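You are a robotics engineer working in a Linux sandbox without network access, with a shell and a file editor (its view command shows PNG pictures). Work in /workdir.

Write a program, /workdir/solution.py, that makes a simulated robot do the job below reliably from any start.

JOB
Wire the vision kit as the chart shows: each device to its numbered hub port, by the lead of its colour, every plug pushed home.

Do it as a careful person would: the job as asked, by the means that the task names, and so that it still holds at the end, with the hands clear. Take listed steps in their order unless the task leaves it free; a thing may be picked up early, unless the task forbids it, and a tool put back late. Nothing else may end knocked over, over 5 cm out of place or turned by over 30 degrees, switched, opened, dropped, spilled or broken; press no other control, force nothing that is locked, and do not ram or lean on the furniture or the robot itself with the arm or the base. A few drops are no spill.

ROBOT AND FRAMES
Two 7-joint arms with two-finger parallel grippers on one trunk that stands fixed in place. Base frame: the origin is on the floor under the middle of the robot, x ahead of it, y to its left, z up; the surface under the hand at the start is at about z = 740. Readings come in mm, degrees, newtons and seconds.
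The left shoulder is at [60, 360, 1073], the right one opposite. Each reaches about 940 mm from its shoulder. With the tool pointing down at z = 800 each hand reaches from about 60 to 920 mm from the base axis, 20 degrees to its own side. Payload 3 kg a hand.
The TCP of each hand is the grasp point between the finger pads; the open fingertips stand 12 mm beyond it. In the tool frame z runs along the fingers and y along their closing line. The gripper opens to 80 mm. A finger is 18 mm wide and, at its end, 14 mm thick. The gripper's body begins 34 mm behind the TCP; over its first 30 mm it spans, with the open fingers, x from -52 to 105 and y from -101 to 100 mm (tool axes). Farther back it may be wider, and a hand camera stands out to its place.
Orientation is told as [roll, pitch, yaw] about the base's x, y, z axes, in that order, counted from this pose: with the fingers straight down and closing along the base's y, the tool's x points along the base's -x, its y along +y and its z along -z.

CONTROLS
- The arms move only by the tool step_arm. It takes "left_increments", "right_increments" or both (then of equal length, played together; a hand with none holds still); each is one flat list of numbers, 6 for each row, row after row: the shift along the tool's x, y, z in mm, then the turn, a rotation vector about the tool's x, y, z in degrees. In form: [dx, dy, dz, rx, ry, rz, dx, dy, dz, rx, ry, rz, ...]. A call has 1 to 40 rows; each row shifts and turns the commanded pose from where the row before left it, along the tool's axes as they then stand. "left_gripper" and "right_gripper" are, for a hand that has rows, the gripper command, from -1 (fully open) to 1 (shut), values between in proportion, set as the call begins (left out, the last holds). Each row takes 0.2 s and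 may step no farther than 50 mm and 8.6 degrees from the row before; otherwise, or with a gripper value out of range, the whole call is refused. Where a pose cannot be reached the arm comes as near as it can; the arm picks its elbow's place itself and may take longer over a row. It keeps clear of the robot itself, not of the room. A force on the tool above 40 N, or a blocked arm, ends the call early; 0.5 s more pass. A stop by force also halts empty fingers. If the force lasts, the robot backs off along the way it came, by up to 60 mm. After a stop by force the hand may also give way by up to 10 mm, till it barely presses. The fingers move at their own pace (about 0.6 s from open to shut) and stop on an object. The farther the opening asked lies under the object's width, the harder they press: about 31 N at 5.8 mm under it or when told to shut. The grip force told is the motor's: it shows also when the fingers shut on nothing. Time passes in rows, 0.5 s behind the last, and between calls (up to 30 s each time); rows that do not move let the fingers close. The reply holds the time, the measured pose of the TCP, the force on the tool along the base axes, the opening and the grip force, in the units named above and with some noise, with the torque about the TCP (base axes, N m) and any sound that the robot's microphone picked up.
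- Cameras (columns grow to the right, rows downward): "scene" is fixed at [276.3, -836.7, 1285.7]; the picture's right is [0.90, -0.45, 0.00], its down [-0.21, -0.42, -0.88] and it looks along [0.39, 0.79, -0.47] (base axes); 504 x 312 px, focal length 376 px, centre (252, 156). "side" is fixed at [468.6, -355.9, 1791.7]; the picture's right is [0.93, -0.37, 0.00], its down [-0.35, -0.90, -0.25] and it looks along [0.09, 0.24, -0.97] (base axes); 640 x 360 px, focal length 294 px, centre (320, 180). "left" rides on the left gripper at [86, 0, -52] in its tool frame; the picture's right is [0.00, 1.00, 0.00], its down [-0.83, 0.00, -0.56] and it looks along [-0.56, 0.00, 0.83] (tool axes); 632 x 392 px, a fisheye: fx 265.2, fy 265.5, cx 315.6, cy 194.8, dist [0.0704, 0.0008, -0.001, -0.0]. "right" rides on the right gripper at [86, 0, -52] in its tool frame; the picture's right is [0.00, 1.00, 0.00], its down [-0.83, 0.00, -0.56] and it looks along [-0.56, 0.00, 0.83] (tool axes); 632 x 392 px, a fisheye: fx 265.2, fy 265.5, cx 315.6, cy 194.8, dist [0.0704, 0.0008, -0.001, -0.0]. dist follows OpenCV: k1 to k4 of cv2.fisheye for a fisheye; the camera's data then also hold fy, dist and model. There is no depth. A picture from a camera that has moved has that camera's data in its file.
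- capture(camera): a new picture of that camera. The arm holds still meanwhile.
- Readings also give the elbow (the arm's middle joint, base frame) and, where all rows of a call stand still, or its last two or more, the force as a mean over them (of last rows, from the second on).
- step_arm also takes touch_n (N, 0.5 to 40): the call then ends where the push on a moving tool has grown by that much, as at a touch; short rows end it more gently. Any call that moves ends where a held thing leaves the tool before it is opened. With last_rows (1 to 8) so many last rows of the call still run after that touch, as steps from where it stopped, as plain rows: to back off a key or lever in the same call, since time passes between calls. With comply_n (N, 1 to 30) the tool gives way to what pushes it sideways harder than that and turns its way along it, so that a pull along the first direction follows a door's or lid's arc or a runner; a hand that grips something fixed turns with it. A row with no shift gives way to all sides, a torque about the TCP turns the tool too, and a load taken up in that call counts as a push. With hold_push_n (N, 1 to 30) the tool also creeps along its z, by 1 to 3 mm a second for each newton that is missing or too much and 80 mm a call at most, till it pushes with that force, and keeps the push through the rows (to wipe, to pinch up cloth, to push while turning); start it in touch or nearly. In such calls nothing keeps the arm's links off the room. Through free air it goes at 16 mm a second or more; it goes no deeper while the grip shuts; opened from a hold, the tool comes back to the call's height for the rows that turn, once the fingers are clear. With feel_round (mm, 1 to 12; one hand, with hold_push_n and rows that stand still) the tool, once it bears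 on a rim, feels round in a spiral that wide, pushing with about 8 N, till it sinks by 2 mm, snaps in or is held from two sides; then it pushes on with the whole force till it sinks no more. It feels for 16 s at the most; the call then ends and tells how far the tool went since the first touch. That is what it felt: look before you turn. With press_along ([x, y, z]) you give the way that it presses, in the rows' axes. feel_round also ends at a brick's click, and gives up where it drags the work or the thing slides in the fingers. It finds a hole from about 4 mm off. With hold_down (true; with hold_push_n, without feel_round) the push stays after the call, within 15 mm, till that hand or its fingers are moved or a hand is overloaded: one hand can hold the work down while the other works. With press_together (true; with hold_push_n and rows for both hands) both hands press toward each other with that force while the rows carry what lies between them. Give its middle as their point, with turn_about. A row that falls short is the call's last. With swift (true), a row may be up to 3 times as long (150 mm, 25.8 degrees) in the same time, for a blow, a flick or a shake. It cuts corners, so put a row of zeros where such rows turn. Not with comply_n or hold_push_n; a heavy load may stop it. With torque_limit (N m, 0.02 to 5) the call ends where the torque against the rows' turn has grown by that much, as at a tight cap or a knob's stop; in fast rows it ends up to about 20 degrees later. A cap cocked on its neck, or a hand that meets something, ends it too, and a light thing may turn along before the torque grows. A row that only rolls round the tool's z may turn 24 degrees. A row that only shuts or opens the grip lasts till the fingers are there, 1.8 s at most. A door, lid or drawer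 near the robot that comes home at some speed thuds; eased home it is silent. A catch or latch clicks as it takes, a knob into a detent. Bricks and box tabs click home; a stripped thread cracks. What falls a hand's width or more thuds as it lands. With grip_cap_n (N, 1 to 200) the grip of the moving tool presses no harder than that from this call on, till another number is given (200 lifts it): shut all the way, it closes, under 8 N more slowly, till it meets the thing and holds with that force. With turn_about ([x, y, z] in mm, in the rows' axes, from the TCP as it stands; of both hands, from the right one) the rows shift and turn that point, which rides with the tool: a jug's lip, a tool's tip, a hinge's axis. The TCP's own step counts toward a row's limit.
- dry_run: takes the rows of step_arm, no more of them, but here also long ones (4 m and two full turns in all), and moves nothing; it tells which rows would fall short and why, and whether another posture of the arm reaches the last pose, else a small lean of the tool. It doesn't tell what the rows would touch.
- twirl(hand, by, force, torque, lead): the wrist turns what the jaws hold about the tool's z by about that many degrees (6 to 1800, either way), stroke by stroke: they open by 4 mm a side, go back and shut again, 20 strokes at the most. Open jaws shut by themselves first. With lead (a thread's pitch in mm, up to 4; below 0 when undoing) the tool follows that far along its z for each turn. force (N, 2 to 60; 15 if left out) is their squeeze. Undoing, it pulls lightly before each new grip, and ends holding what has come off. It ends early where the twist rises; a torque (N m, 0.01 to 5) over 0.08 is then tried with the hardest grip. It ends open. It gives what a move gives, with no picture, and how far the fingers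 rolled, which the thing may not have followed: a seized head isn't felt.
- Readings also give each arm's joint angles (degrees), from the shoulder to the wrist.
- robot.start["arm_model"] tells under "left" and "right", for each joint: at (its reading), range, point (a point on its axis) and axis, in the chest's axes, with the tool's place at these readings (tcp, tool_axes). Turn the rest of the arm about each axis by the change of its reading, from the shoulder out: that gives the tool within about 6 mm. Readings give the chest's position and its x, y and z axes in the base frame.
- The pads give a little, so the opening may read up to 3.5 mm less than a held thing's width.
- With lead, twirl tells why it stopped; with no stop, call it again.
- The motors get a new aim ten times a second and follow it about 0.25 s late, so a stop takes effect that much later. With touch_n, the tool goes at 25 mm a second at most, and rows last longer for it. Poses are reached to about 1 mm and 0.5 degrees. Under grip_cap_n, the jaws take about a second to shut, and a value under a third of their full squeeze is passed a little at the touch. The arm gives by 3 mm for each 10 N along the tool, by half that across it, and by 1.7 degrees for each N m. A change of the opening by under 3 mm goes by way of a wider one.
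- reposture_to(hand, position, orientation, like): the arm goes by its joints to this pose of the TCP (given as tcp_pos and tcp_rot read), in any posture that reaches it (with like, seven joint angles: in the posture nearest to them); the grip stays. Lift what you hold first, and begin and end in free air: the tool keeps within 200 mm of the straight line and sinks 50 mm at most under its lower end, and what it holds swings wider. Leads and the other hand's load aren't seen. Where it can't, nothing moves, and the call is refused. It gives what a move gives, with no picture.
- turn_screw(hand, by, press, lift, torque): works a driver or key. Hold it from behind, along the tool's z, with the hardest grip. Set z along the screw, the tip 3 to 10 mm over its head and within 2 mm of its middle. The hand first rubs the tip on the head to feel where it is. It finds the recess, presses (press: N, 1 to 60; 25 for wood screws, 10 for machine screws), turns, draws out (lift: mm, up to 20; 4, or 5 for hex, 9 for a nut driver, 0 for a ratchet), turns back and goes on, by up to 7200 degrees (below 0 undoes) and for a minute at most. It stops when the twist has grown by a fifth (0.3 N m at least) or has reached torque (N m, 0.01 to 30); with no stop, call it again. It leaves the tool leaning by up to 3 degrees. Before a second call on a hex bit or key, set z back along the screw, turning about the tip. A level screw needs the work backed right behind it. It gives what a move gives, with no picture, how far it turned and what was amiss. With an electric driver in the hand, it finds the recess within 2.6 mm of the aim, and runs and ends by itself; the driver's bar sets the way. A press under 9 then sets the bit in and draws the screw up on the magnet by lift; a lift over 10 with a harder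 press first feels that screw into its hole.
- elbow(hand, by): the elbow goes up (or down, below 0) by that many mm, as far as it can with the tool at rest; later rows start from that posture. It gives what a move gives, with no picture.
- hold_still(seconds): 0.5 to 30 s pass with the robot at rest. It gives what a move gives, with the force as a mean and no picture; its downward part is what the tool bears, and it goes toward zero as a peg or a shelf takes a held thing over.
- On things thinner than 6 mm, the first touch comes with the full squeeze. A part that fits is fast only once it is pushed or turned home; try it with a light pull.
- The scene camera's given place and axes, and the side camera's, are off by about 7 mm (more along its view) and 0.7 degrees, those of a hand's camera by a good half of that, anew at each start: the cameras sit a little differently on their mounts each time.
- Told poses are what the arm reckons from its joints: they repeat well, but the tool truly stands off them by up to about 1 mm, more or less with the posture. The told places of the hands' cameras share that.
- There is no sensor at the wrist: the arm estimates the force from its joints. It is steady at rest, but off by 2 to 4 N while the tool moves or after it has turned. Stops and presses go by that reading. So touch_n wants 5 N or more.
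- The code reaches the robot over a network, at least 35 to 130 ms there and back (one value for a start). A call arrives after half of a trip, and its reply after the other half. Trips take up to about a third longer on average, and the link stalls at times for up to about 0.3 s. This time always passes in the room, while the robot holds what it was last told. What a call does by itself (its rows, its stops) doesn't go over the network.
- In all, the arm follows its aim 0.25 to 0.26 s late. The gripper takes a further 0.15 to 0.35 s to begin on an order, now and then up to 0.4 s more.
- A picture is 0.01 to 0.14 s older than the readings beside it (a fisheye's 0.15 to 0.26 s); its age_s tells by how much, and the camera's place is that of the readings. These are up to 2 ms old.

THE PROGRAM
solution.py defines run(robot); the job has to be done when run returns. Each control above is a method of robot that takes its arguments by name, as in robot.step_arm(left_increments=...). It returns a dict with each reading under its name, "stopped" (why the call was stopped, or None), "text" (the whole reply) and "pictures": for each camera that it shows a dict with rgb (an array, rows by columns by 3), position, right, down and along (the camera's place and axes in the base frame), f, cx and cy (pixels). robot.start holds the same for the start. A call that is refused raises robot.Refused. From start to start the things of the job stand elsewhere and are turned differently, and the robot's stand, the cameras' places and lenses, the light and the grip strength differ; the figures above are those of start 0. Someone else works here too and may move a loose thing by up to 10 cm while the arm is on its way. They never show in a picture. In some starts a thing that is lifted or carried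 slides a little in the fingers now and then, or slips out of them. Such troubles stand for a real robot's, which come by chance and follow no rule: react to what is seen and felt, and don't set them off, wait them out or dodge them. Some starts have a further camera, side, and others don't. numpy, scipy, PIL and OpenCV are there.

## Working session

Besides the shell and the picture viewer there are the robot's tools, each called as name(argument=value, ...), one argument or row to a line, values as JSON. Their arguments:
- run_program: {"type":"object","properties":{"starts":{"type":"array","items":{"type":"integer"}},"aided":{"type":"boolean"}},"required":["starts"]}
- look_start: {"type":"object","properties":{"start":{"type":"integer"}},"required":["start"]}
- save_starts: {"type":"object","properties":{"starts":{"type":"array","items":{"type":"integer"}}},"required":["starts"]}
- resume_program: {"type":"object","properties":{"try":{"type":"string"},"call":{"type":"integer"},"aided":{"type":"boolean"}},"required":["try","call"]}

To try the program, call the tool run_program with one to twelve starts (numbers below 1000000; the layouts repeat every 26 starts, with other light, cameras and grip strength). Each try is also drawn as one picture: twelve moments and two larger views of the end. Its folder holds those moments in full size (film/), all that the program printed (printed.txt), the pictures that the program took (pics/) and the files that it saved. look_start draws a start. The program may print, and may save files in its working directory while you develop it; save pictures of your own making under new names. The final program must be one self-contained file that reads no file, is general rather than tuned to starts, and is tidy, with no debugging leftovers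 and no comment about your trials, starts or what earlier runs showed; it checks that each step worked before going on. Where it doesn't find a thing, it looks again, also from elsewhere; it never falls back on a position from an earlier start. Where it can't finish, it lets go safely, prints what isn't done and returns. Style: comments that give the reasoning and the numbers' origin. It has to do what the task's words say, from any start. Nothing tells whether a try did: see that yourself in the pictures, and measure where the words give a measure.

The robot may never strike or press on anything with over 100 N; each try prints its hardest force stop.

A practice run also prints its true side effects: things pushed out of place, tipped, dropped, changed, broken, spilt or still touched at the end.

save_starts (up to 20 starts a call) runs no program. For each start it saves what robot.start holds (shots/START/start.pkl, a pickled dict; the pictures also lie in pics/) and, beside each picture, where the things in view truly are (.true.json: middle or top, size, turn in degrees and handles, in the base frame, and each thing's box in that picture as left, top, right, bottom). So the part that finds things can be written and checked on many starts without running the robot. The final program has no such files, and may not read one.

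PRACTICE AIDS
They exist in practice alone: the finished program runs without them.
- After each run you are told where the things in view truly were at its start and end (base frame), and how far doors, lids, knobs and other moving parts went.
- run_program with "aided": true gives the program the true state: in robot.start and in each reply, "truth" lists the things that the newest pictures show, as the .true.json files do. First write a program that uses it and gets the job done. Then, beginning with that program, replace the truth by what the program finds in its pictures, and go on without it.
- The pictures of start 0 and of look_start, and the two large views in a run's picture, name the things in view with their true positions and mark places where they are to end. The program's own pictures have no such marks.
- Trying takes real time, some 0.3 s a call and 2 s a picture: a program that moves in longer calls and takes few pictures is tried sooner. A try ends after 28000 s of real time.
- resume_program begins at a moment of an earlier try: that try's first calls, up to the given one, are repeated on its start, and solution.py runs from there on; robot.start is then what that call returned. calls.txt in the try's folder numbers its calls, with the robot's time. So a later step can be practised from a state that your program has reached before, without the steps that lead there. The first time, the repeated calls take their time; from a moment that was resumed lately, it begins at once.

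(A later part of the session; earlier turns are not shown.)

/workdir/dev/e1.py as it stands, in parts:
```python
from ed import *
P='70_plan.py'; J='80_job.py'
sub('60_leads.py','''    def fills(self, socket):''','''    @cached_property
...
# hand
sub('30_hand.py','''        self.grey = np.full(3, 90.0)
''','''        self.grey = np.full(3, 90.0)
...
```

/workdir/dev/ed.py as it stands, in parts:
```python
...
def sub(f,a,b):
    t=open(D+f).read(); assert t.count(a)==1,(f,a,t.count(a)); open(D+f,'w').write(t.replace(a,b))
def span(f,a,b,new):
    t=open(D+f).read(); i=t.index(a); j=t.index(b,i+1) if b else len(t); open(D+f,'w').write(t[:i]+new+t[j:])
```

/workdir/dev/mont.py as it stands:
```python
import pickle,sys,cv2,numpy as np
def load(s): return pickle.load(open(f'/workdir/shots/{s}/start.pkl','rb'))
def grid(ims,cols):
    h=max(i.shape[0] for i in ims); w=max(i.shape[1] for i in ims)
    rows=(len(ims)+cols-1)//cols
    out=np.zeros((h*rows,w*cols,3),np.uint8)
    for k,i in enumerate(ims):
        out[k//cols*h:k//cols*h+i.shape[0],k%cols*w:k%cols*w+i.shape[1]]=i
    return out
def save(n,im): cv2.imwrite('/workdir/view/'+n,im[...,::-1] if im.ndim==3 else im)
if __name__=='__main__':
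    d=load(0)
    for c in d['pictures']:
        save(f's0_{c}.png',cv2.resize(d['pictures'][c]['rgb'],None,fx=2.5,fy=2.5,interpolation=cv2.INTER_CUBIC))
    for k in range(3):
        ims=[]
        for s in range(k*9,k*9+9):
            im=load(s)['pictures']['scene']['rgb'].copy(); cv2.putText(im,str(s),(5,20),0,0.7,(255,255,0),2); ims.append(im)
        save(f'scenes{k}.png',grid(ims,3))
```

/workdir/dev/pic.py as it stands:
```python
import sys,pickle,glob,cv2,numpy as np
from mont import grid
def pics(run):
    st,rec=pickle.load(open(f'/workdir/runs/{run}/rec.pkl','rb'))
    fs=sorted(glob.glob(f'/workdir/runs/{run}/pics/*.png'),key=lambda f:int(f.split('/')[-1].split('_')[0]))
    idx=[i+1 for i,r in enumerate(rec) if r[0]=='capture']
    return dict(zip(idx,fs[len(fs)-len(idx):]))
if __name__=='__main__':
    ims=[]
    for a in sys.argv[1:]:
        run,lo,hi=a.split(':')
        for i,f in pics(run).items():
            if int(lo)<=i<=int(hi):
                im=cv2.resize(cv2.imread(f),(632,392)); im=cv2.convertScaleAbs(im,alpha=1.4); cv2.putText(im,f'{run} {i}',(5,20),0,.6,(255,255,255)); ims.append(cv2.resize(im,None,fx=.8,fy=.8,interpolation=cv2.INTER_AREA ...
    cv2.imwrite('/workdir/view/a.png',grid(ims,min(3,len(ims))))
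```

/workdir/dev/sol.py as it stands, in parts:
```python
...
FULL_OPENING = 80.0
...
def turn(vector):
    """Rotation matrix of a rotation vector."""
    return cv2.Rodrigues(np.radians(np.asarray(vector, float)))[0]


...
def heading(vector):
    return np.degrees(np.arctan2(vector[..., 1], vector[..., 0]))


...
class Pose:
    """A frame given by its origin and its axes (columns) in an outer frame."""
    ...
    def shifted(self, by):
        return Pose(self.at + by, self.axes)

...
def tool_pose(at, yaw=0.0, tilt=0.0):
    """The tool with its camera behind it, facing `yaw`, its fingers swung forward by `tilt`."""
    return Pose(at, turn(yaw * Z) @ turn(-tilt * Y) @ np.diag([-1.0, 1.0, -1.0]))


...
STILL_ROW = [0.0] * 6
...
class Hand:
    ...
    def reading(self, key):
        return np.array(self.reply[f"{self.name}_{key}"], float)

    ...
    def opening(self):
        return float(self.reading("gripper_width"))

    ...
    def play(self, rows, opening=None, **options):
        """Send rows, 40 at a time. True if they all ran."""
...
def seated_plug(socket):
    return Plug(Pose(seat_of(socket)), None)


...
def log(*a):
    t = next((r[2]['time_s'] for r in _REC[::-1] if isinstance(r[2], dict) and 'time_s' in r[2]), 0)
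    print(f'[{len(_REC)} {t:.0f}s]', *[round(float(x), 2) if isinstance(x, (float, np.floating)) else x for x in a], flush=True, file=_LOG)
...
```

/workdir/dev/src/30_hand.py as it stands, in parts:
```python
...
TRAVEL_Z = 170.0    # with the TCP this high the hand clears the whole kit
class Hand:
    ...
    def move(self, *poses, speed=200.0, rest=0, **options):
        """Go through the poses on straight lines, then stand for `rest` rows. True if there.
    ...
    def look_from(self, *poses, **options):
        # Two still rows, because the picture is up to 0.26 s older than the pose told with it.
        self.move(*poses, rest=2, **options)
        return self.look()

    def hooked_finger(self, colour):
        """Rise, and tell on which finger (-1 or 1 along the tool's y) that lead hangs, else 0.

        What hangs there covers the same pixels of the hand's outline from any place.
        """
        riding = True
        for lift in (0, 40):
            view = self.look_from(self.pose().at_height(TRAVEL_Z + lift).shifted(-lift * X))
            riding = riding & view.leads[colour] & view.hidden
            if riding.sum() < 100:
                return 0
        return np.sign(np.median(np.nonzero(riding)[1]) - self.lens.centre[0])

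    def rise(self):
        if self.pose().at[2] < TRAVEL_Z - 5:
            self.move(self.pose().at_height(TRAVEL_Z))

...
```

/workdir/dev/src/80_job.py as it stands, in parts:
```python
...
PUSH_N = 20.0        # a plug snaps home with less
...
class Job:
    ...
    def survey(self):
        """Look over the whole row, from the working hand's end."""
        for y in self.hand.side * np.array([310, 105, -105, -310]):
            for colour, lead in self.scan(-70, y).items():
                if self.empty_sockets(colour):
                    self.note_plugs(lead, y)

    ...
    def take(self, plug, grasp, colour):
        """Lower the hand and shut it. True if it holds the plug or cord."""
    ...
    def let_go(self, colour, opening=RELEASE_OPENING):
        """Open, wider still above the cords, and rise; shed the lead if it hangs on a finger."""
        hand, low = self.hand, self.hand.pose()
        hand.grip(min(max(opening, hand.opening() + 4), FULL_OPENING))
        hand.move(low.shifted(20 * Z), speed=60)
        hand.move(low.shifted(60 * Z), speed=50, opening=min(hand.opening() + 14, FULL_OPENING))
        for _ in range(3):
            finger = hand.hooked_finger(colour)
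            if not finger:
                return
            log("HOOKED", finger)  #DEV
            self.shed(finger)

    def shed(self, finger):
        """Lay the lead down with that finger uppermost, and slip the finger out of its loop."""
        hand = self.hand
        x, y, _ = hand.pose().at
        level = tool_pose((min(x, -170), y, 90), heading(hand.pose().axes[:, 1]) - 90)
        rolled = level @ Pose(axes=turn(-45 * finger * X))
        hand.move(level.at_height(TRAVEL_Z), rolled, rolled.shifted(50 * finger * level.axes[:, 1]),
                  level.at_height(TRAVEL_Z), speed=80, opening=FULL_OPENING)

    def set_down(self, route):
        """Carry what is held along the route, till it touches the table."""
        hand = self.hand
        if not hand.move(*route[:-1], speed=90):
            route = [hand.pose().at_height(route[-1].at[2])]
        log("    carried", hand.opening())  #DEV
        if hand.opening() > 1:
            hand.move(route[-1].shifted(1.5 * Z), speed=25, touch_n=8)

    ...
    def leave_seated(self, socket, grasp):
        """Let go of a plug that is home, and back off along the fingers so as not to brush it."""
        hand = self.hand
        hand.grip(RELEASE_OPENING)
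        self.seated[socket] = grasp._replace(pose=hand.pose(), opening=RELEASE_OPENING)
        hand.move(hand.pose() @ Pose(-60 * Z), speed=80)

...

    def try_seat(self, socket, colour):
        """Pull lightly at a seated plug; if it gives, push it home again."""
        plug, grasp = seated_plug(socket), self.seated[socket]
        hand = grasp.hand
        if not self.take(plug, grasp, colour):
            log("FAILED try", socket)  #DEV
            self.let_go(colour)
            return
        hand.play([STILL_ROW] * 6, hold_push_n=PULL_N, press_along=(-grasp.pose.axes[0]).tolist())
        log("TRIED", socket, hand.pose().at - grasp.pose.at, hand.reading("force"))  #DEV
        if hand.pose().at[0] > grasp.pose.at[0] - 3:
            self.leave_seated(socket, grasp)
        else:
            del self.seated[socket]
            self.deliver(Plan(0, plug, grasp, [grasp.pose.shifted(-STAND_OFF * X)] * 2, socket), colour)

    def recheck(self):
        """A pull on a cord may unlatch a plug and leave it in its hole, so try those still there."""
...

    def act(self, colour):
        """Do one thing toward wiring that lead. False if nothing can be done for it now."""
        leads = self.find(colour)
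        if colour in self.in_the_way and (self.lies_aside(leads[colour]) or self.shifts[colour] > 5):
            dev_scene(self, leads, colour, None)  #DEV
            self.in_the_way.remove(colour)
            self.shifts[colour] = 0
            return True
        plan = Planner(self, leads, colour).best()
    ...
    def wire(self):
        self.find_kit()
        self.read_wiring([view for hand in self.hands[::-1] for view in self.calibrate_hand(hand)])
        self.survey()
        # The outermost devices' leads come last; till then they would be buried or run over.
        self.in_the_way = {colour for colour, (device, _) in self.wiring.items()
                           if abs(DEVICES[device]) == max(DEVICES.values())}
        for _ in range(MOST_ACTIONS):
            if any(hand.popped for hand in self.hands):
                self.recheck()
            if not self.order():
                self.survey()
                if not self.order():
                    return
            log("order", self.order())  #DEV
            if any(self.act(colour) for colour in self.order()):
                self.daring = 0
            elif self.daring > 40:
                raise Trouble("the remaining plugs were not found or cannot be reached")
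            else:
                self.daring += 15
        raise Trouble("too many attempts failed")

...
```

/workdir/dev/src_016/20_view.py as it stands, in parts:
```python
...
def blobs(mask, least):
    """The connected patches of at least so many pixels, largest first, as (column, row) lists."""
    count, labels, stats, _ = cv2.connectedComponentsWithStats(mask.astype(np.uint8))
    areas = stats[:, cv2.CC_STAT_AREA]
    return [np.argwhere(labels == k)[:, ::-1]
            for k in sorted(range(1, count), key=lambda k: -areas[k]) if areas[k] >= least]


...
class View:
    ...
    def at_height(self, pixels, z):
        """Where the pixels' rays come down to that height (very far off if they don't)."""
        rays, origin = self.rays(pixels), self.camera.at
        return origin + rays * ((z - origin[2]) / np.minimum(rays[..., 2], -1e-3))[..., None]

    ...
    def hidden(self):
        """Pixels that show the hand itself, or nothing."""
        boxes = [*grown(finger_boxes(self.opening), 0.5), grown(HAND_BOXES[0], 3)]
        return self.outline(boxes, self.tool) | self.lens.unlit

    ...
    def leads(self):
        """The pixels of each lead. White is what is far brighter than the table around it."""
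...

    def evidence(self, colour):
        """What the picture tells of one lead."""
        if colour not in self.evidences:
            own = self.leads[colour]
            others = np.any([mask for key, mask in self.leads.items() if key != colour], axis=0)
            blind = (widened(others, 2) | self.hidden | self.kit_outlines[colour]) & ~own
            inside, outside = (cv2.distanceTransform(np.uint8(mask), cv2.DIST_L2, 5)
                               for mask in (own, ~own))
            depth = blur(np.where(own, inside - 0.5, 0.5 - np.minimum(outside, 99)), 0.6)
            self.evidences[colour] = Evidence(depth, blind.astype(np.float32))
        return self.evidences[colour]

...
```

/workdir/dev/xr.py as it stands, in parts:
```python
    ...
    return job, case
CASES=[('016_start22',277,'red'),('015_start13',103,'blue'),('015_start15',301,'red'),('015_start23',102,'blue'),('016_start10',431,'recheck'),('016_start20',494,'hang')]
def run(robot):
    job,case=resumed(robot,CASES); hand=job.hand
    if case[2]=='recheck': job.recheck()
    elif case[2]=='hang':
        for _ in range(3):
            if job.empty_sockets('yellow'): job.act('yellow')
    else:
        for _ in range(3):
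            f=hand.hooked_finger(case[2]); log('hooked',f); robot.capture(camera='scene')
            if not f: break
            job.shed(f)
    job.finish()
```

resume_program(
  try="runs/016_start10",
  call=431,
)

```text
start 10: the program ran to its end; ended at 739 s after 6 calls; force stops 0; side effects: none; picture: runs/019_start10/film.png
truly, at the start (base frame, mm): yellow lead middle [620.0, -40.0, 743.0]; yellow plug middle [687.0, 57.0, 746.0], turned -47.0 degrees; yellow plug middle [720.0, 22.0, 746.0], turned -47.0 degrees; red lead middle [551.0, 222.0, 743.0]; red plug middle [643.0, 296.0, 746.0], turned -63.0 degrees; red plug middle [665.0, 253.0, 746.0], turned -63.0 degrees; white lead middle [629.0, -153.0, 743.0]; white plug middle [689.0, -51.0, 746.0], turned -42.0 degrees; white plug middle [725.0, -83.0, 746.0], turned -42.0 degrees; green lead middle [489.0, 64.0, 736.0]; green plug middle [601.0, 99.0, 747.0], turned -84.0 degrees; green plug middle [606.0, 52.0, 746.0], turned -84.0 degrees; purple lead middle [654.0, -423.0, 743.0]; purple plug middle [709.0, -318.0, 746.0], turned -40.0 degrees; purple plug middle [746.0, -349.0, 746.0], turned -40.0 degrees; blue lead middle [675.0, -324.0, 743.0]
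truly, at the end (base frame, mm): yellow lead middle [683.0, 160.0, 765.0]; yellow plug middle [775.0, 289.0, 786.0], turned -86.0 degrees; yellow plug middle [776.0, 35.0, 785.0], turned -90.0 degrees; red lead middle [679.0, 85.0, 765.0]; red plug middle [776.0, 205.0, 785.0], turned -90.0 degrees; red plug middle [776.0, -33.0, 785.0], turned -90.0 degrees; white lead middle [672.0, 26.0, 763.0]; white plug middle [776.0, 120.0, 785.0], turned -90.0 degrees; white plug middle [776.0, -67.0, 785.0], turned -90.0 degrees; green lead middle [676.0, -116.0, 761.0]; green plug middle [774.0, 0.0, 785.0], turned -87.0 degrees; green plug middle [776.0, -220.0, 785.0], turned -90.0 degrees; purple lead middle [674.0, -200.0, 763.0]; purple plug middle [775.0, -101.0, 786.0], turned -90.0 degrees; purple plug middle [776.0, -305.0, 785.0], turned -90.0 degrees; blue lead middle [690.0, -250.0, 771.0]
Not done: yellow plug in LIGHT A, yellow plug in HUB 1, red plug in CAMERA, red plug in HUB 3, blue plug in LIGHT B, blue plug in HUB 6
```

```bash
cd /workdir/runs; for d in $(ls -t | head -3); do echo == $d; grep -v '^\[[0-9 s]*\]     [a-z]* \[' $d/log.txt | cut -c1-170; done
```

```text
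== 019_start10
[0 0s] ('016_start22', 277, 'red') 616.4
[4 738s] hooked 0
[6 739s] real 6.08 cpu 1.49
== 018_start23
[0 0s] ('015_start23', 102, 'blue') 0.9
[4 158s] hooked 0
[6 160s] real 11.01 cpu 1.39
== 017_start13
[0 0s] ('015_start13', 103, 'blue') 0.4
[4 156s] hooked 0
[6 158s] real 11.02 cpu 1.23
```

```bash
cd /workdir/dev && python3 pic.py 017_start13:1:6 018_start23:1:6; python3 - <<'E'
import pickle
st,rec=pickle.load(open('/workdir/runs/019_start10/rec.pkl','rb')); print({k:st[k] for k in ('time_s','left_tcp_pos','right_tcp_pos')})
st,rec=pickle.load(open('/workdir/runs/016_start10/rec.pkl','rb'))
for i in (429,430,431): print(i+1,{k:rec[i][2].get(k) for k in ('time_s','left_tcp_pos','right_tcp_pos')})
E
```

```text
{'time_s': 734.0, 'left_tcp_pos': [440.7, 410.7, 1061.7], 'right_tcp_pos': [441.0, -408.0, 1063.3]}
430 {'time_s': None, 'left_tcp_pos': None, 'right_tcp_pos': None}
431 {'time_s': 731.2, 'left_tcp_pos': [729.3, 204.3, 910.3], 'right_tcp_pos': [440.6, -408.3, 1063.8]}
432 {'time_s': 733.9, 'left_tcp_pos': [440.4, 411.0, 1061.7], 'right_tcp_pos': [440.8, -408.3, 1063.6]}
```

View /workdir/view/a.png

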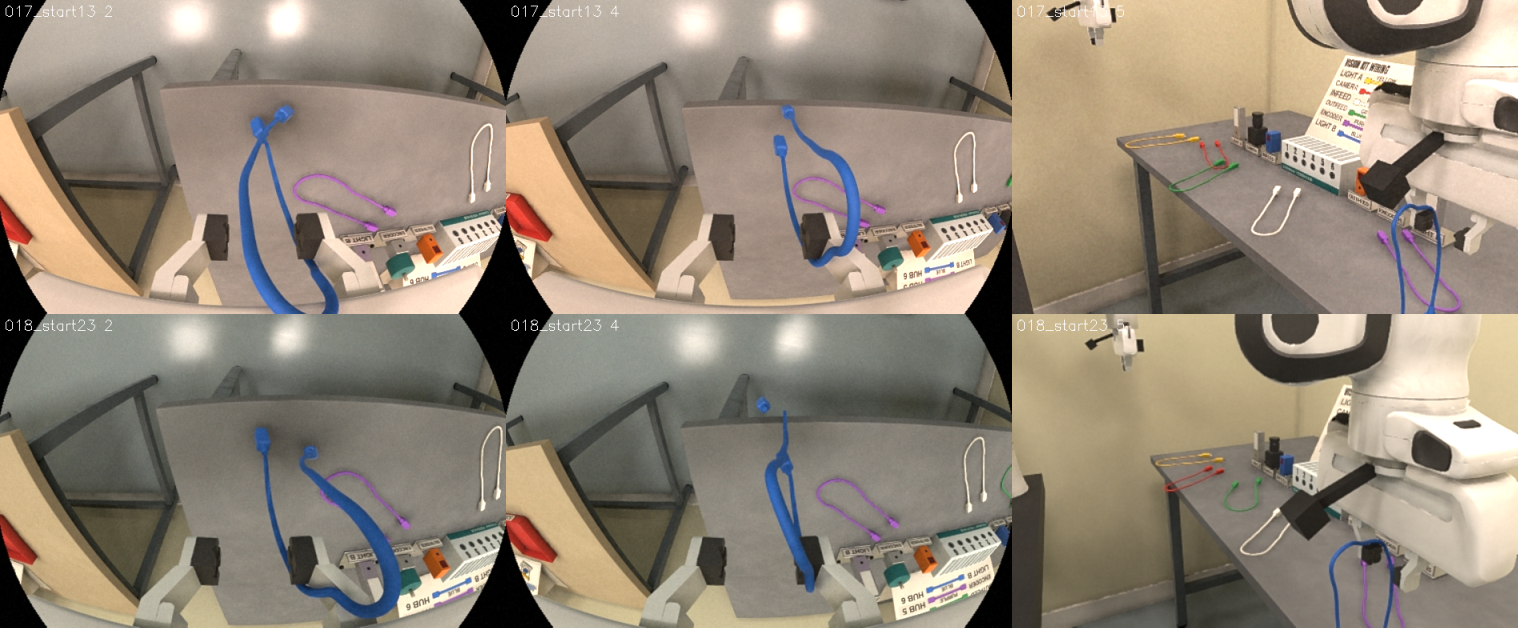

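```bash
cd /workdir/dev && cat > e2.py <<'E'
from ed import *
span('30_hand.py','    def hooked_finger','    def rise(','')
sub('20_view.py','''    def evidence(self, colour):''','''    def hooked_finger(self, colour):
        """The finger (-1 or 1 along the tool's y) on which that lead hangs, else 0.

        So near the camera a cord is 12 pixels wide, and it crosses a finger of 35.
        """
        for blob in blobs(self.leads[colour], 1200):
            columns = blob[self.hidden[blob[:, 1], blob[:, 0]], 0]
            if len(columns) > 280:
                return np.sign(np.median(columns) - self.lens.centre[0])
        return 0

    def evidence(self, colour):''')
sub('80_job.py','finger = hand.hooked_finger(colour)','finger = hand.look_from(hand.pose().at_height(TRAVEL_Z)).hooked_finger(colour)')
span('80_job.py','    def shed(','    def set_down(','''    def shed(self, finger):
        """Lower the lead with that finger uppermost, and slip the finger out of its loop."""
        hand, pose = self.hand, self.hand.pose()
        level = tool_pose((-160, np.clip(pose.at[1], -500, 500), 90), heading(pose.axes[:, 1]) - 90)
        rolled = level @ Pose(axes=turn(-45 * finger * X))
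        hand.move(level.at_height(TRAVEL_Z), rolled, rolled.shifted(50 * finger * level.axes[:, 1]),
                  level.at_height(TRAVEL_Z), speed=80, opening=FULL_OPENING)

''')
E
python3 e2.py; sed -i "s/431,'recheck'/432,'recheck'/; s/f=hand.hooked_finger(case\[2\])/f=hand.look_from(hand.pose().at_height(TRAVEL_Z)).hooked_finger(case[2])/" xr.py; ./build.sh dev/xr.py; grep -c REFUSED ../runs/016_start{10,20,22}/log.txt;  grep -h REFUSED ../runs/016_start*/log.txt | cut -c1-200
```

```text
../runs/016_start10/log.txt:1
../runs/016_start20/log.txt:1
../runs/016_start22/log.txt:1
[424 719s] REFUSED reposture_to it found no way there; nothing moved
[447 741s] REFUSED reposture_to it found no way there; nothing moved
[425 687s] REFUSED reposture_to it found no way there; nothing moved
[684 1059s] REFUSED reposture_to it found no way there; nothing moved
[505 856s] REFUSED reposture_to it found no way there; nothing moved
[452 727s] REFUSED reposture_to it found no way there; nothing moved
```

resume_program(
  try="runs/015_start13",
  call=103,
)

```text
start 13: the program ran to its end; ended at 163 s after 8 calls; force stops 0; side effects: none; picture: runs/020_start13/film.png
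truly, at the start (base frame, mm): yellow lead middle [628.0, -4.0, 743.0]; yellow plug middle [720.0, 70.0, 746.0], turned -63.0 degrees; yellow plug middle [742.0, 28.0, 746.0], turned -63.0 degrees; red lead middle [684.0, 228.0, 743.0]; red plug middle [699.0, 346.0, 746.0], turned -19.0 degrees; red plug middle [744.0, 330.0, 746.0], turned -19.0 degrees; white lead middle [612.0, -154.0, 743.0]; white plug middle [687.0, -63.0, 746.0], turned -51.0 degrees; white plug middle [717.0, -100.0, 746.0], turned -51.0 degrees; green lead middle [570.0, 112.0, 743.0]; green plug middle [668.0, 177.0, 746.0], turned -68.0 degrees; green plug middle [686.0, 132.0, 746.0], turned -68.0 degrees; purple lead middle [688.0, -457.0, 743.0]; purple plug middle [723.0, -344.0, 746.0], turned -29.0 degrees; purple plug middle [765.0, -368.0, 746.0], turned -29.0 degrees; blue lead middle [615.0, -274.0, 743.0]
truly, at the end (base frame, mm): yellow lead middle [585.0, 471.0, 743.0]; yellow plug middle [683.0, 474.0, 746.0], turned -122.0 degrees; yellow plug middle [705.0, 411.0, 746.0], turned -102.0 degrees; red lead middle [684.0, 228.0, 743.0]; red plug middle [699.0, 346.0, 746.0], turned -19.0 degrees; red plug middle [744.0, 330.0, 746.0], turned -19.0 degrees; white lead middle [612.0, -154.0, 743.0]; white plug middle [687.0, -63.0, 746.0], turned -51.0 degrees; white plug middle [717.0, -100.0, 746.0], turned -51.0 degrees; green lead middle [570.0, 112.0, 743.0]; green plug middle [668.0, 177.0, 746.0], turned -68.0 degrees; green plug middle [686.0, 132.0, 746.0], turned -68.0 degrees; purple lead middle [687.0, -457.0, 743.0]; purple plug middle [723.0, -344.0, 746.0], turned -29.0 degrees; purple plug middle [765.0, -368.0, 746.0], turned -29.0 degrees; blue lead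 middle [743.0, -549.0, 745.0]
Not done: yellow plug in LIGHT A, yellow plug in HUB 1, red plug in CAMERA, red plug in HUB 3, white plug in INFEED, white plug in HUB 4, green plug in OUTFEED, green plug in HUB 2, purple plug in ENCODER, purple plug in HUB 5, blue plug in LIGHT B, blue plug in HUB 6
```

resume_program(
  try="runs/016_start10",
  call=431,
)

```text
start 10: the program ran to its end; ended at 951 s after 143 calls; force stops 0; side effects: none; picture: runs/021_start10/film.png
truly, at the start (base frame, mm): yellow lead middle [620.0, -40.0, 743.0]; yellow plug middle [687.0, 57.0, 746.0], turned -47.0 degrees; yellow plug middle [720.0, 22.0, 746.0], turned -47.0 degrees; red lead middle [551.0, 222.0, 743.0]; red plug middle [643.0, 296.0, 746.0], turned -63.0 degrees; red plug middle [665.0, 253.0, 746.0], turned -63.0 degrees; white lead middle [629.0, -153.0, 743.0]; white plug middle [689.0, -51.0, 746.0], turned -42.0 degrees; white plug middle [725.0, -83.0, 746.0], turned -42.0 degrees; green lead middle [489.0, 64.0, 736.0]; green plug middle [601.0, 99.0, 747.0], turned -84.0 degrees; green plug middle [606.0, 52.0, 746.0], turned -84.0 degrees; purple lead middle [654.0, -423.0, 743.0]; purple plug middle [709.0, -318.0, 746.0], turned -40.0 degrees; purple plug middle [746.0, -349.0, 746.0], turned -40.0 degrees; blue lead middle [675.0, -324.0, 743.0]
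truly, at the end (base frame, mm): yellow lead middle [683.0, 161.0, 764.0]; yellow plug middle [775.0, 290.0, 785.0], turned -89.0 degrees; yellow plug middle [776.0, 35.0, 785.0], turned -90.0 degrees; red lead middle [679.0, 85.0, 764.0]; red plug middle [775.0, 204.0, 785.0], turned -87.0 degrees; red plug middle [776.0, -33.0, 785.0], turned -90.0 degrees; white lead middle [672.0, 26.0, 762.0]; white plug middle [776.0, 120.0, 785.0], turned -90.0 degrees; white plug middle [776.0, -67.0, 785.0], turned -90.0 degrees; green lead middle [676.0, -115.0, 761.0]; green plug middle [775.0, 1.0, 785.0], turned -90.0 degrees; green plug middle [776.0, -220.0, 785.0], turned -90.0 degrees; purple lead middle [674.0, -200.0, 762.0]; purple plug middle [775.0, -101.0, 785.0], turned -90.0 degrees; purple plug middle [776.0, -305.0, 785.0], turned -90.0 degrees; blue lead middle [690.0, -251.0, 770.0]
solution.py:1548: RuntimeWarning: Mean of empty slice
  log("    hover", np.nanmean(depths), np.mean(depths < -2.5), np.isnan(depths).mean())  #DEV
All twelve plugs are home as the chart shows.
```

```bash
cd /workdir/runs; for d in $(ls -t | head -2); do echo == $d; grep -v '^\[[0-9 s]*\]     [a-z]* \[' $d/log.txt | cut -c1-170; done
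```

```text
== 021_start10
[0 0s] ('016_start10', 432, 'recheck') 1.5
[6 741s]     fills INFEED 0.0 0.22
[12 746s]     fills HUB 4 0.0 0.29
[12 746s]     fills INFEED 0.0 0.19
[19 757s]     fills HUB 4 0.0 0.29
[28 771s]     hover 2.9 0.0 0.0
[32 777s]     grip 12.0 41.1 [-0.5  0.5 -0.5] [ 0.5 -0.2 -0.9]
[33 779s] TRIED HUB 1 [-0.5  0.5 -0.5] [ 4.2 -1.  -0.2]
[38 786s]     hover 2.73 0.0 0.0
[41 791s]     grip 12.0 41.2 [-0.2 -0.7 -0.3] [-0.7  1.1 -0.1]
[42 792s] TRIED LIGHT A [-0.3 -0.7 -0.3] [ 2.8  0.4 -0.2]
[47 800s]     hover 2.81 0.0 0.0
[50 805s]     grip 12.0 41.1 [-0.4  0.6  0.4] [ 1.2 -1.8 -0.4]
[51 806s] TRIED HUB 3 [-0.4  0.7  0.4] [ 4.4 -2.7 -0.5]
[56 813s]     hover 3.03 0.0 0.0
[59 818s]     grip 12.0 41.2 [ 0.1 -0.1 -0.2] [-0.2  1.1 -1.3]
[60 820s] TRIED CAMERA [ 0.1 -0.1 -0.2] [ 6.4  0.2 -1.3]
[66 830s]     hover nan 0.0 1.0
[70 836s]     grip 12.0 40.8 [-0.1 -0.6 -0.8] [-0.1 -0.7 -0.2]
[71 838s] TRIED HUB 4 [-0.1 -0.6 -0.8] [3.3 0.  0. ]
[77 849s]     hover nan 0.0 1.0
[80 854s]     grip 12.0 41.0 [ 0.1  0.1 -0.2] [ 1.   0.4 -0.5]
[81 856s] TRIED INFEED [ 0.1  0.1 -0.3] [ 4.6 -0.4 -0.5]
[87 866s]     hover 1.94 0.0 0.0
[90 871s]     grip 12.2 41.1 [-0.9 -0.4 -0.3] [ 0.9  0.7 -0.3]
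[91 873s] TRIED OUTFEED [-0.9 -0.4 -0.3] [ 4.1  0.7 -0.9]
[96 879s]     hover 2.89 0.0 0.0
[100 885s]     grip 12.0 41.0 [0.  0.1 0.8] [ 0.  -0.1 -0.5]
[101 887s] TRIED HUB 2 [0.  0.1 0.7] [ 6.2  0.7 -0.2]
[106 894s]     hover 2.62 0.0 0.0
[110 900s]     grip 12.0 41.1 [ 0.1 -0.2 -0.1] [0.3 0.1 0. ]
[111 902s] TRIED ENCODER [ 0.1 -0.2 -0.2] [ 3.6 -0.2  0.1]
[116 909s]     hover 2.62 0.0 0.0
[119 914s]     grip 12.0 41.1 [-0.1  0.   0.6] [ 2.2  0.6 -0.4]
[120 915s] TRIED HUB 5 [-0.1  0.   0.6] [ 4.8  1.1 -0.9]
[125 923s]     hover 2.56 0.0 0.0
[129 928s]     grip 12.0 41.1 [-0.3  0.5 -0.5] [0.1 1.4 0.6]
[130 930s] TRIED LIGHT B [-0.3  0.5 -0.6] [4.3 0.8 0.5]
[135 937s]     hover 3.07 0.0 0.0
[138 942s]     grip 12.0 40.7 [-0.2  0.2 -0.3] [ 0.4 -1.1 -1. ]
[139 944s] TRIED HUB 6 [-0.2  0.2 -0.3] [ 3.7 -0.5 -1.1]
[143 951s] real 132.78 cpu 3.82
== 020_start13
[0 0s] ('015_start13', 103, 'blue') 0.4
[2 154s] hooked -1.0
[6 161s] hooked 0
[8 163s] real 13.14 cpu 0.85
```

```bash
cd /workdir/dev && cat > e3.py <<'E'
from ed import *
span('80_job.py','    def try_seat(','    def act(','''    def press_again(self):
        """Push the seated plugs once more: a tug that popped one may have loosened others."""
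        self.survey()
        for hand in sorted(self.hands, key=lambda hand: hand is not self.hand):
            hand.popped = False
            for colour, sockets in self.wiring.items():
                for socket in self.seated.keys() & sockets:
                    grasp = self.seated[socket]
                    if grasp.hand is not hand:
                        continue
                    if self.take(seated_plug(socket), grasp, colour):
                        hand.play([STILL_ROW] * 6, hold_push_n=PUSH_N, press_along=grasp.pose.axes[0].tolist())
                        log("PRESSED", socket, hand.pose().at - grasp.pose.at, hand.reading("force"))  #DEV
                        self.leave_seated(socket, grasp)
                        continue
                    log("FAILED press", socket)  #DEV
                    if hand.opening() < 10:
                        del self.seated[socket]
                    self.let_go(colour)

''')
sub('80_job.py','self.recheck()','self.press_again()')
E
python3 e3.py; sed -i "s/job.recheck()/job.press_again()/; s/('016_start20',494/('016_start20',494/" xr.py; ./build.sh dev/xr.py
```

```text
(no output)
```

resume_program(
  try="runs/015_start23",
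  call=102,
)

```text
start 23: the program ran to its end; ended at 176 s after 13 calls; force stops 0; side effects: none; picture: runs/022_start23/film.png
truly, at the start (base frame, mm): yellow lead middle [616.0, -10.0, 743.0]; yellow plug middle [717.0, 51.0, 746.0], turned -71.0 degrees; yellow plug middle [733.0, 6.0, 746.0], turned -71.0 degrees; red lead middle [551.0, 212.0, 743.0]; red plug middle [643.0, 287.0, 746.0], turned -62.0 degrees; red plug middle [665.0, 245.0, 746.0], turned -62.0 degrees; white lead middle [599.0, -200.0, 743.0]; white plug middle [675.0, -111.0, 746.0], turned -52.0 degrees; white plug middle [705.0, -149.0, 746.0], turned -52.0 degrees; green lead middle [673.0, 17.0, 748.0]; green plug middle [695.0, 130.0, 746.0], turned -23.0 degrees; green plug middle [739.0, 112.0, 746.0], turned -23.0 degrees; purple lead middle [665.0, -479.0, 743.0]; purple plug middle [719.0, -374.0, 746.0], turned -39.0 degrees; purple plug middle [756.0, -404.0, 746.0], turned -39.0 degrees; blue lead middle [633.0, -365.0, 743.0]
truly, at the end (base frame, mm): yellow lead middle [585.0, 421.0, 743.0]; yellow plug middle [687.0, 438.0, 746.0], turned -111.0 degrees; yellow plug middle [706.0, 361.0, 746.0], turned -105.0 degrees; red lead middle [551.0, 212.0, 743.0]; red plug middle [643.0, 287.0, 746.0], turned -62.0 degrees; red plug middle [665.0, 245.0, 746.0], turned -62.0 degrees; white lead middle [599.0, -200.0, 743.0]; white plug middle [675.0, -111.0, 746.0], turned -52.0 degrees; white plug middle [705.0, -149.0, 746.0], turned -52.0 degrees; green lead middle [642.0, 16.0, 746.0]; green plug middle [661.0, 113.0, 746.0], turned -39.0 degrees; green plug middle [737.0, 112.0, 747.0], turned -38.0 degrees; purple lead middle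 [664.0, -479.0, 743.0]; purple plug middle [719.0, -374.0, 746.0], turned -39.0 degrees; purple plug middle [756.0, -404.0, 746.0], turned -39.0 degrees; blue lead middle [678.0, -484.0, 747.0]
Not done: yellow plug in LIGHT A, yellow plug in HUB 1, red plug in CAMERA, red plug in HUB 3, white plug in INFEED, white plug in HUB 4, green plug in OUTFEED, green plug in HUB 2, purple plug in ENCODER, purple plug in HUB 5, blue plug in LIGHT B, blue plug in HUB 6
```

resume_program(
  try="runs/016_start20",
  call=494,
)

```text
start 20: the program ran to its end; ended at 930 s after 96 calls; force stops 0; side effects: none; picture: runs/023_start20/film.png
truly, at the start (base frame, mm): yellow lead middle [673.0, -33.0, 743.0]; yellow plug middle [706.0, 80.0, 746.0], turned -28.0 degrees; yellow plug middle [748.0, 58.0, 746.0], turned -28.0 degrees; red lead middle [735.0, 301.0, 758.0]; red plug middle [811.0, 383.0, 746.0], turned -58.0 degrees; red plug middle [837.0, 342.0, 747.0], turned -58.0 degrees; white lead middle [630.0, -135.0, 744.0]; white plug middle [712.0, -51.0, 747.0], turned -56.0 degrees; white plug middle [740.0, -91.0, 746.0], turned -56.0 degrees; green lead middle [670.0, 83.0, 743.0]; green plug middle [713.0, 190.0, 746.0], turned -29.0 degrees; green plug middle [755.0, 167.0, 746.0], turned -29.0 degrees; purple lead middle [651.0, -362.0, 744.0]; purple plug middle [760.0, -316.0, 747.0], turned -75.0 degrees; purple plug middle [767.0, -357.0, 746.0], turned -76.0 degrees; blue lead middle [663.0, -315.0, 744.0]
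truly, at the end (base frame, mm): yellow lead middle [667.0, 124.0, 759.0]; yellow plug middle [774.0, 36.0, 786.0], turned -94.0 degrees; yellow plug middle [651.0, 40.0, 747.0], turned -172.0 degrees; red lead middle [682.0, 77.0, 772.0]; red plug middle [776.0, 205.0, 785.0], turned -8.0 degrees; red plug middle [775.0, -33.0, 784.0], turned -90.0 degrees; white lead middle [703.0, 46.0, 768.0]; white plug middle [776.0, 120.0, 786.0], turned 90.0 degrees; white plug middle [776.0, -67.0, 785.0], turned 133.0 degrees; green lead middle [677.0, -108.0, 762.0]; green plug middle [775.0, 1.0, 784.0], turned -90.0 degrees; green plug middle [776.0, -220.0, 785.0], turned -90.0 degrees; purple lead middle [674.0, -202.0, 764.0]; purple plug middle [776.0, -101.0, 785.0], turned -90.0 degrees; purple plug middle [776.0, -305.0, 785.0], turned -90.0 degrees; blue lead middle [613.0, -577.0, 743.0]
Not done: yellow plug in LIGHT A, blue plug in LIGHT B, blue plug in HUB 6
```

resume_program(
  try="runs/016_start10",
  call=431,
)

```text
start 10: the program ran to its end; ended at 943 s after 135 calls; force stops 0; side effects: none; picture: runs/024_start10/film.png
truly, at the start (base frame, mm): yellow lead middle [620.0, -40.0, 743.0]; yellow plug middle [687.0, 57.0, 746.0], turned -47.0 degrees; yellow plug middle [720.0, 22.0, 746.0], turned -47.0 degrees; red lead middle [551.0, 222.0, 743.0]; red plug middle [643.0, 296.0, 746.0], turned -63.0 degrees; red plug middle [665.0, 253.0, 746.0], turned -63.0 degrees; white lead middle [629.0, -153.0, 743.0]; white plug middle [689.0, -51.0, 746.0], turned -42.0 degrees; white plug middle [725.0, -83.0, 746.0], turned -42.0 degrees; green lead middle [489.0, 64.0, 736.0]; green plug middle [601.0, 99.0,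 747.0], turned -84.0 degrees; green plug middle [606.0, 52.0, 746.0], turned -84.0 degrees; purple lead middle [654.0, -423.0, 743.0]; purple plug middle [709.0, -318.0, 746.0], turned -40.0 degrees; purple plug middle [746.0, -349.0, 746.0], turned -40.0 degrees; blue lead middle [675.0, -324.0, 743.0]
truly, at the end (base frame, mm): yellow lead middle [684.0, 162.0, 765.0]; yellow plug middle [776.0, 290.0, 785.0], turned -90.0 degrees; yellow plug middle [776.0, 35.0, 785.0], turned -90.0 degrees; red lead middle [679.0, 85.0, 765.0]; red plug middle [776.0, 205.0, 785.0], turned -89.0 degrees; red plug middle [776.0, -33.0, 785.0], turned -90.0 degrees; white lead middle [672.0, 25.0, 763.0]; white plug middle [776.0, 120.0, 785.0], turned -89.0 degrees; white plug middle [776.0, -67.0, 785.0], turned -90.0 degrees; green lead middle [677.0, -115.0, 762.0]; green plug middle [776.0, 1.0, 785.0], turned -90.0 degrees; green plug middle [776.0, -220.0, 785.0], turned -90.0 degrees; purple lead middle [674.0, -200.0, 762.0]; purple plug middle [776.0, -101.0, 785.0], turned -90.0 degrees; purple plug middle [776.0, -305.0, 785.0], turned -90.0 degrees; blue lead middle [690.0, -251.0, 771.0]
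solution.py:1548: RuntimeWarning: Mean of empty slice
  log("    hover", np.nanmean(depths), np.mean(depths < -2.5), np.isnan(depths).mean())  #DEV
All twelve plugs are home as the chart shows.
```

```bash
cd /workdir/runs; for d in $(ls -t | head -3); do echo == $d; grep -v '^\[[0-9 s]*\]     [a-z]* \[\|fills\|hover\|grip' $d/log.txt | cut -c1-170; done; cd ../dev; python3 pic.py 020_start13:1:7 022_start23:1:7
```

```text
== 024_start10
[0 0s] ('016_start10', 432, 'recheck') 1.5
[31 775s] PRESSED HUB 4 [-0.1 -0.1 -0.2] [-21.6  -1.    4.4]
[40 789s] PRESSED HUB 2 [0.7 0.6 0.4] [-21.6  -5.    2.9]
[49 804s] PRESSED OUTFEED [ 0.2 -0.1 -0.3] [-20.7  -3.2   4.3]
[58 818s] PRESSED ENCODER [0.1 0.2 0.2] [-20.3   0.1   3.3]
[67 831s] PRESSED HUB 5 [-0.4 -0.3 -0.3] [-19.8  -4.2   4.3]
[76 846s] PRESSED LIGHT B [ 0.7  0.3 -0.5] [-19.5  -2.2   2.8]
[85 860s] PRESSED HUB 6 [-0.2  0.2 -0.5] [-19.8  -6.3   5.3]
[95 879s] PRESSED LIGHT A [ 0.9 -0.   0.2] [-19.8  -0.6   5.2]
[104 894s] PRESSED HUB 1 [ 0.4 -0.1 -0.2] [-19.    4.4   1.9]
[113 908s] PRESSED CAMERA [-0.9 -0.1  0.2] [-19.5   4.    2.2]
[122 921s] PRESSED HUB 3 [ 0.3 -0.   0. ] [-20.5   8.8   4.2]
[131 935s] PRESSED INFEED [ 0.1 -0.3  0.3] [-21.3   4.3   4. ]
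[135 943s] real 128.81 cpu 5.34
== 023_start20
[0 0s] ('016_start20', 494, 'hang') 0.7
[43 853s] ACT 43 yellow HUB 1! left c16.0 [-18.6  82.7  53. ] yaw 1 tilt 23 open 20.0 -> [-35.6  82.7  53. ] 1 z 170.0
[48 865s]    ! step_arm None stopped in row 4 (left hand): the force on the tool changed by as much as was asked; the commanded pose now lies on the row's line
[48 865s]     blocked at [-5.9 -4.4 11.8] [-0.9 -1.7  0.2]
[48 865s] FAILED take
[65 885s] ACT 65 yellow tow left c11.2 [-176.1   90.2   13.4] yaw 7 tilt 0 open 26.75 -> [-223.9  117.4   13.4] 4 z 25.0
[71 896s]     carried 3.2
[83 909s] ACT 83 yellow tow left c12.3 [-192.7  137.7   13.4] yaw -28 tilt 0 open 18.0 -> [-223.7  183.1   13.4] -32 z 25.0
[89 921s]     carried 2.5
[96 930s] real 125.04 cpu 21.48
== 022_start23
[0 0s] ('015_start23', 102, 'blue') 0.9
[2 156s] hooked 1.0
[6 163s] hooked 1.0
[10 169s] hooked 1.0
[13 176s] real 23.65 cpu 1.02
```

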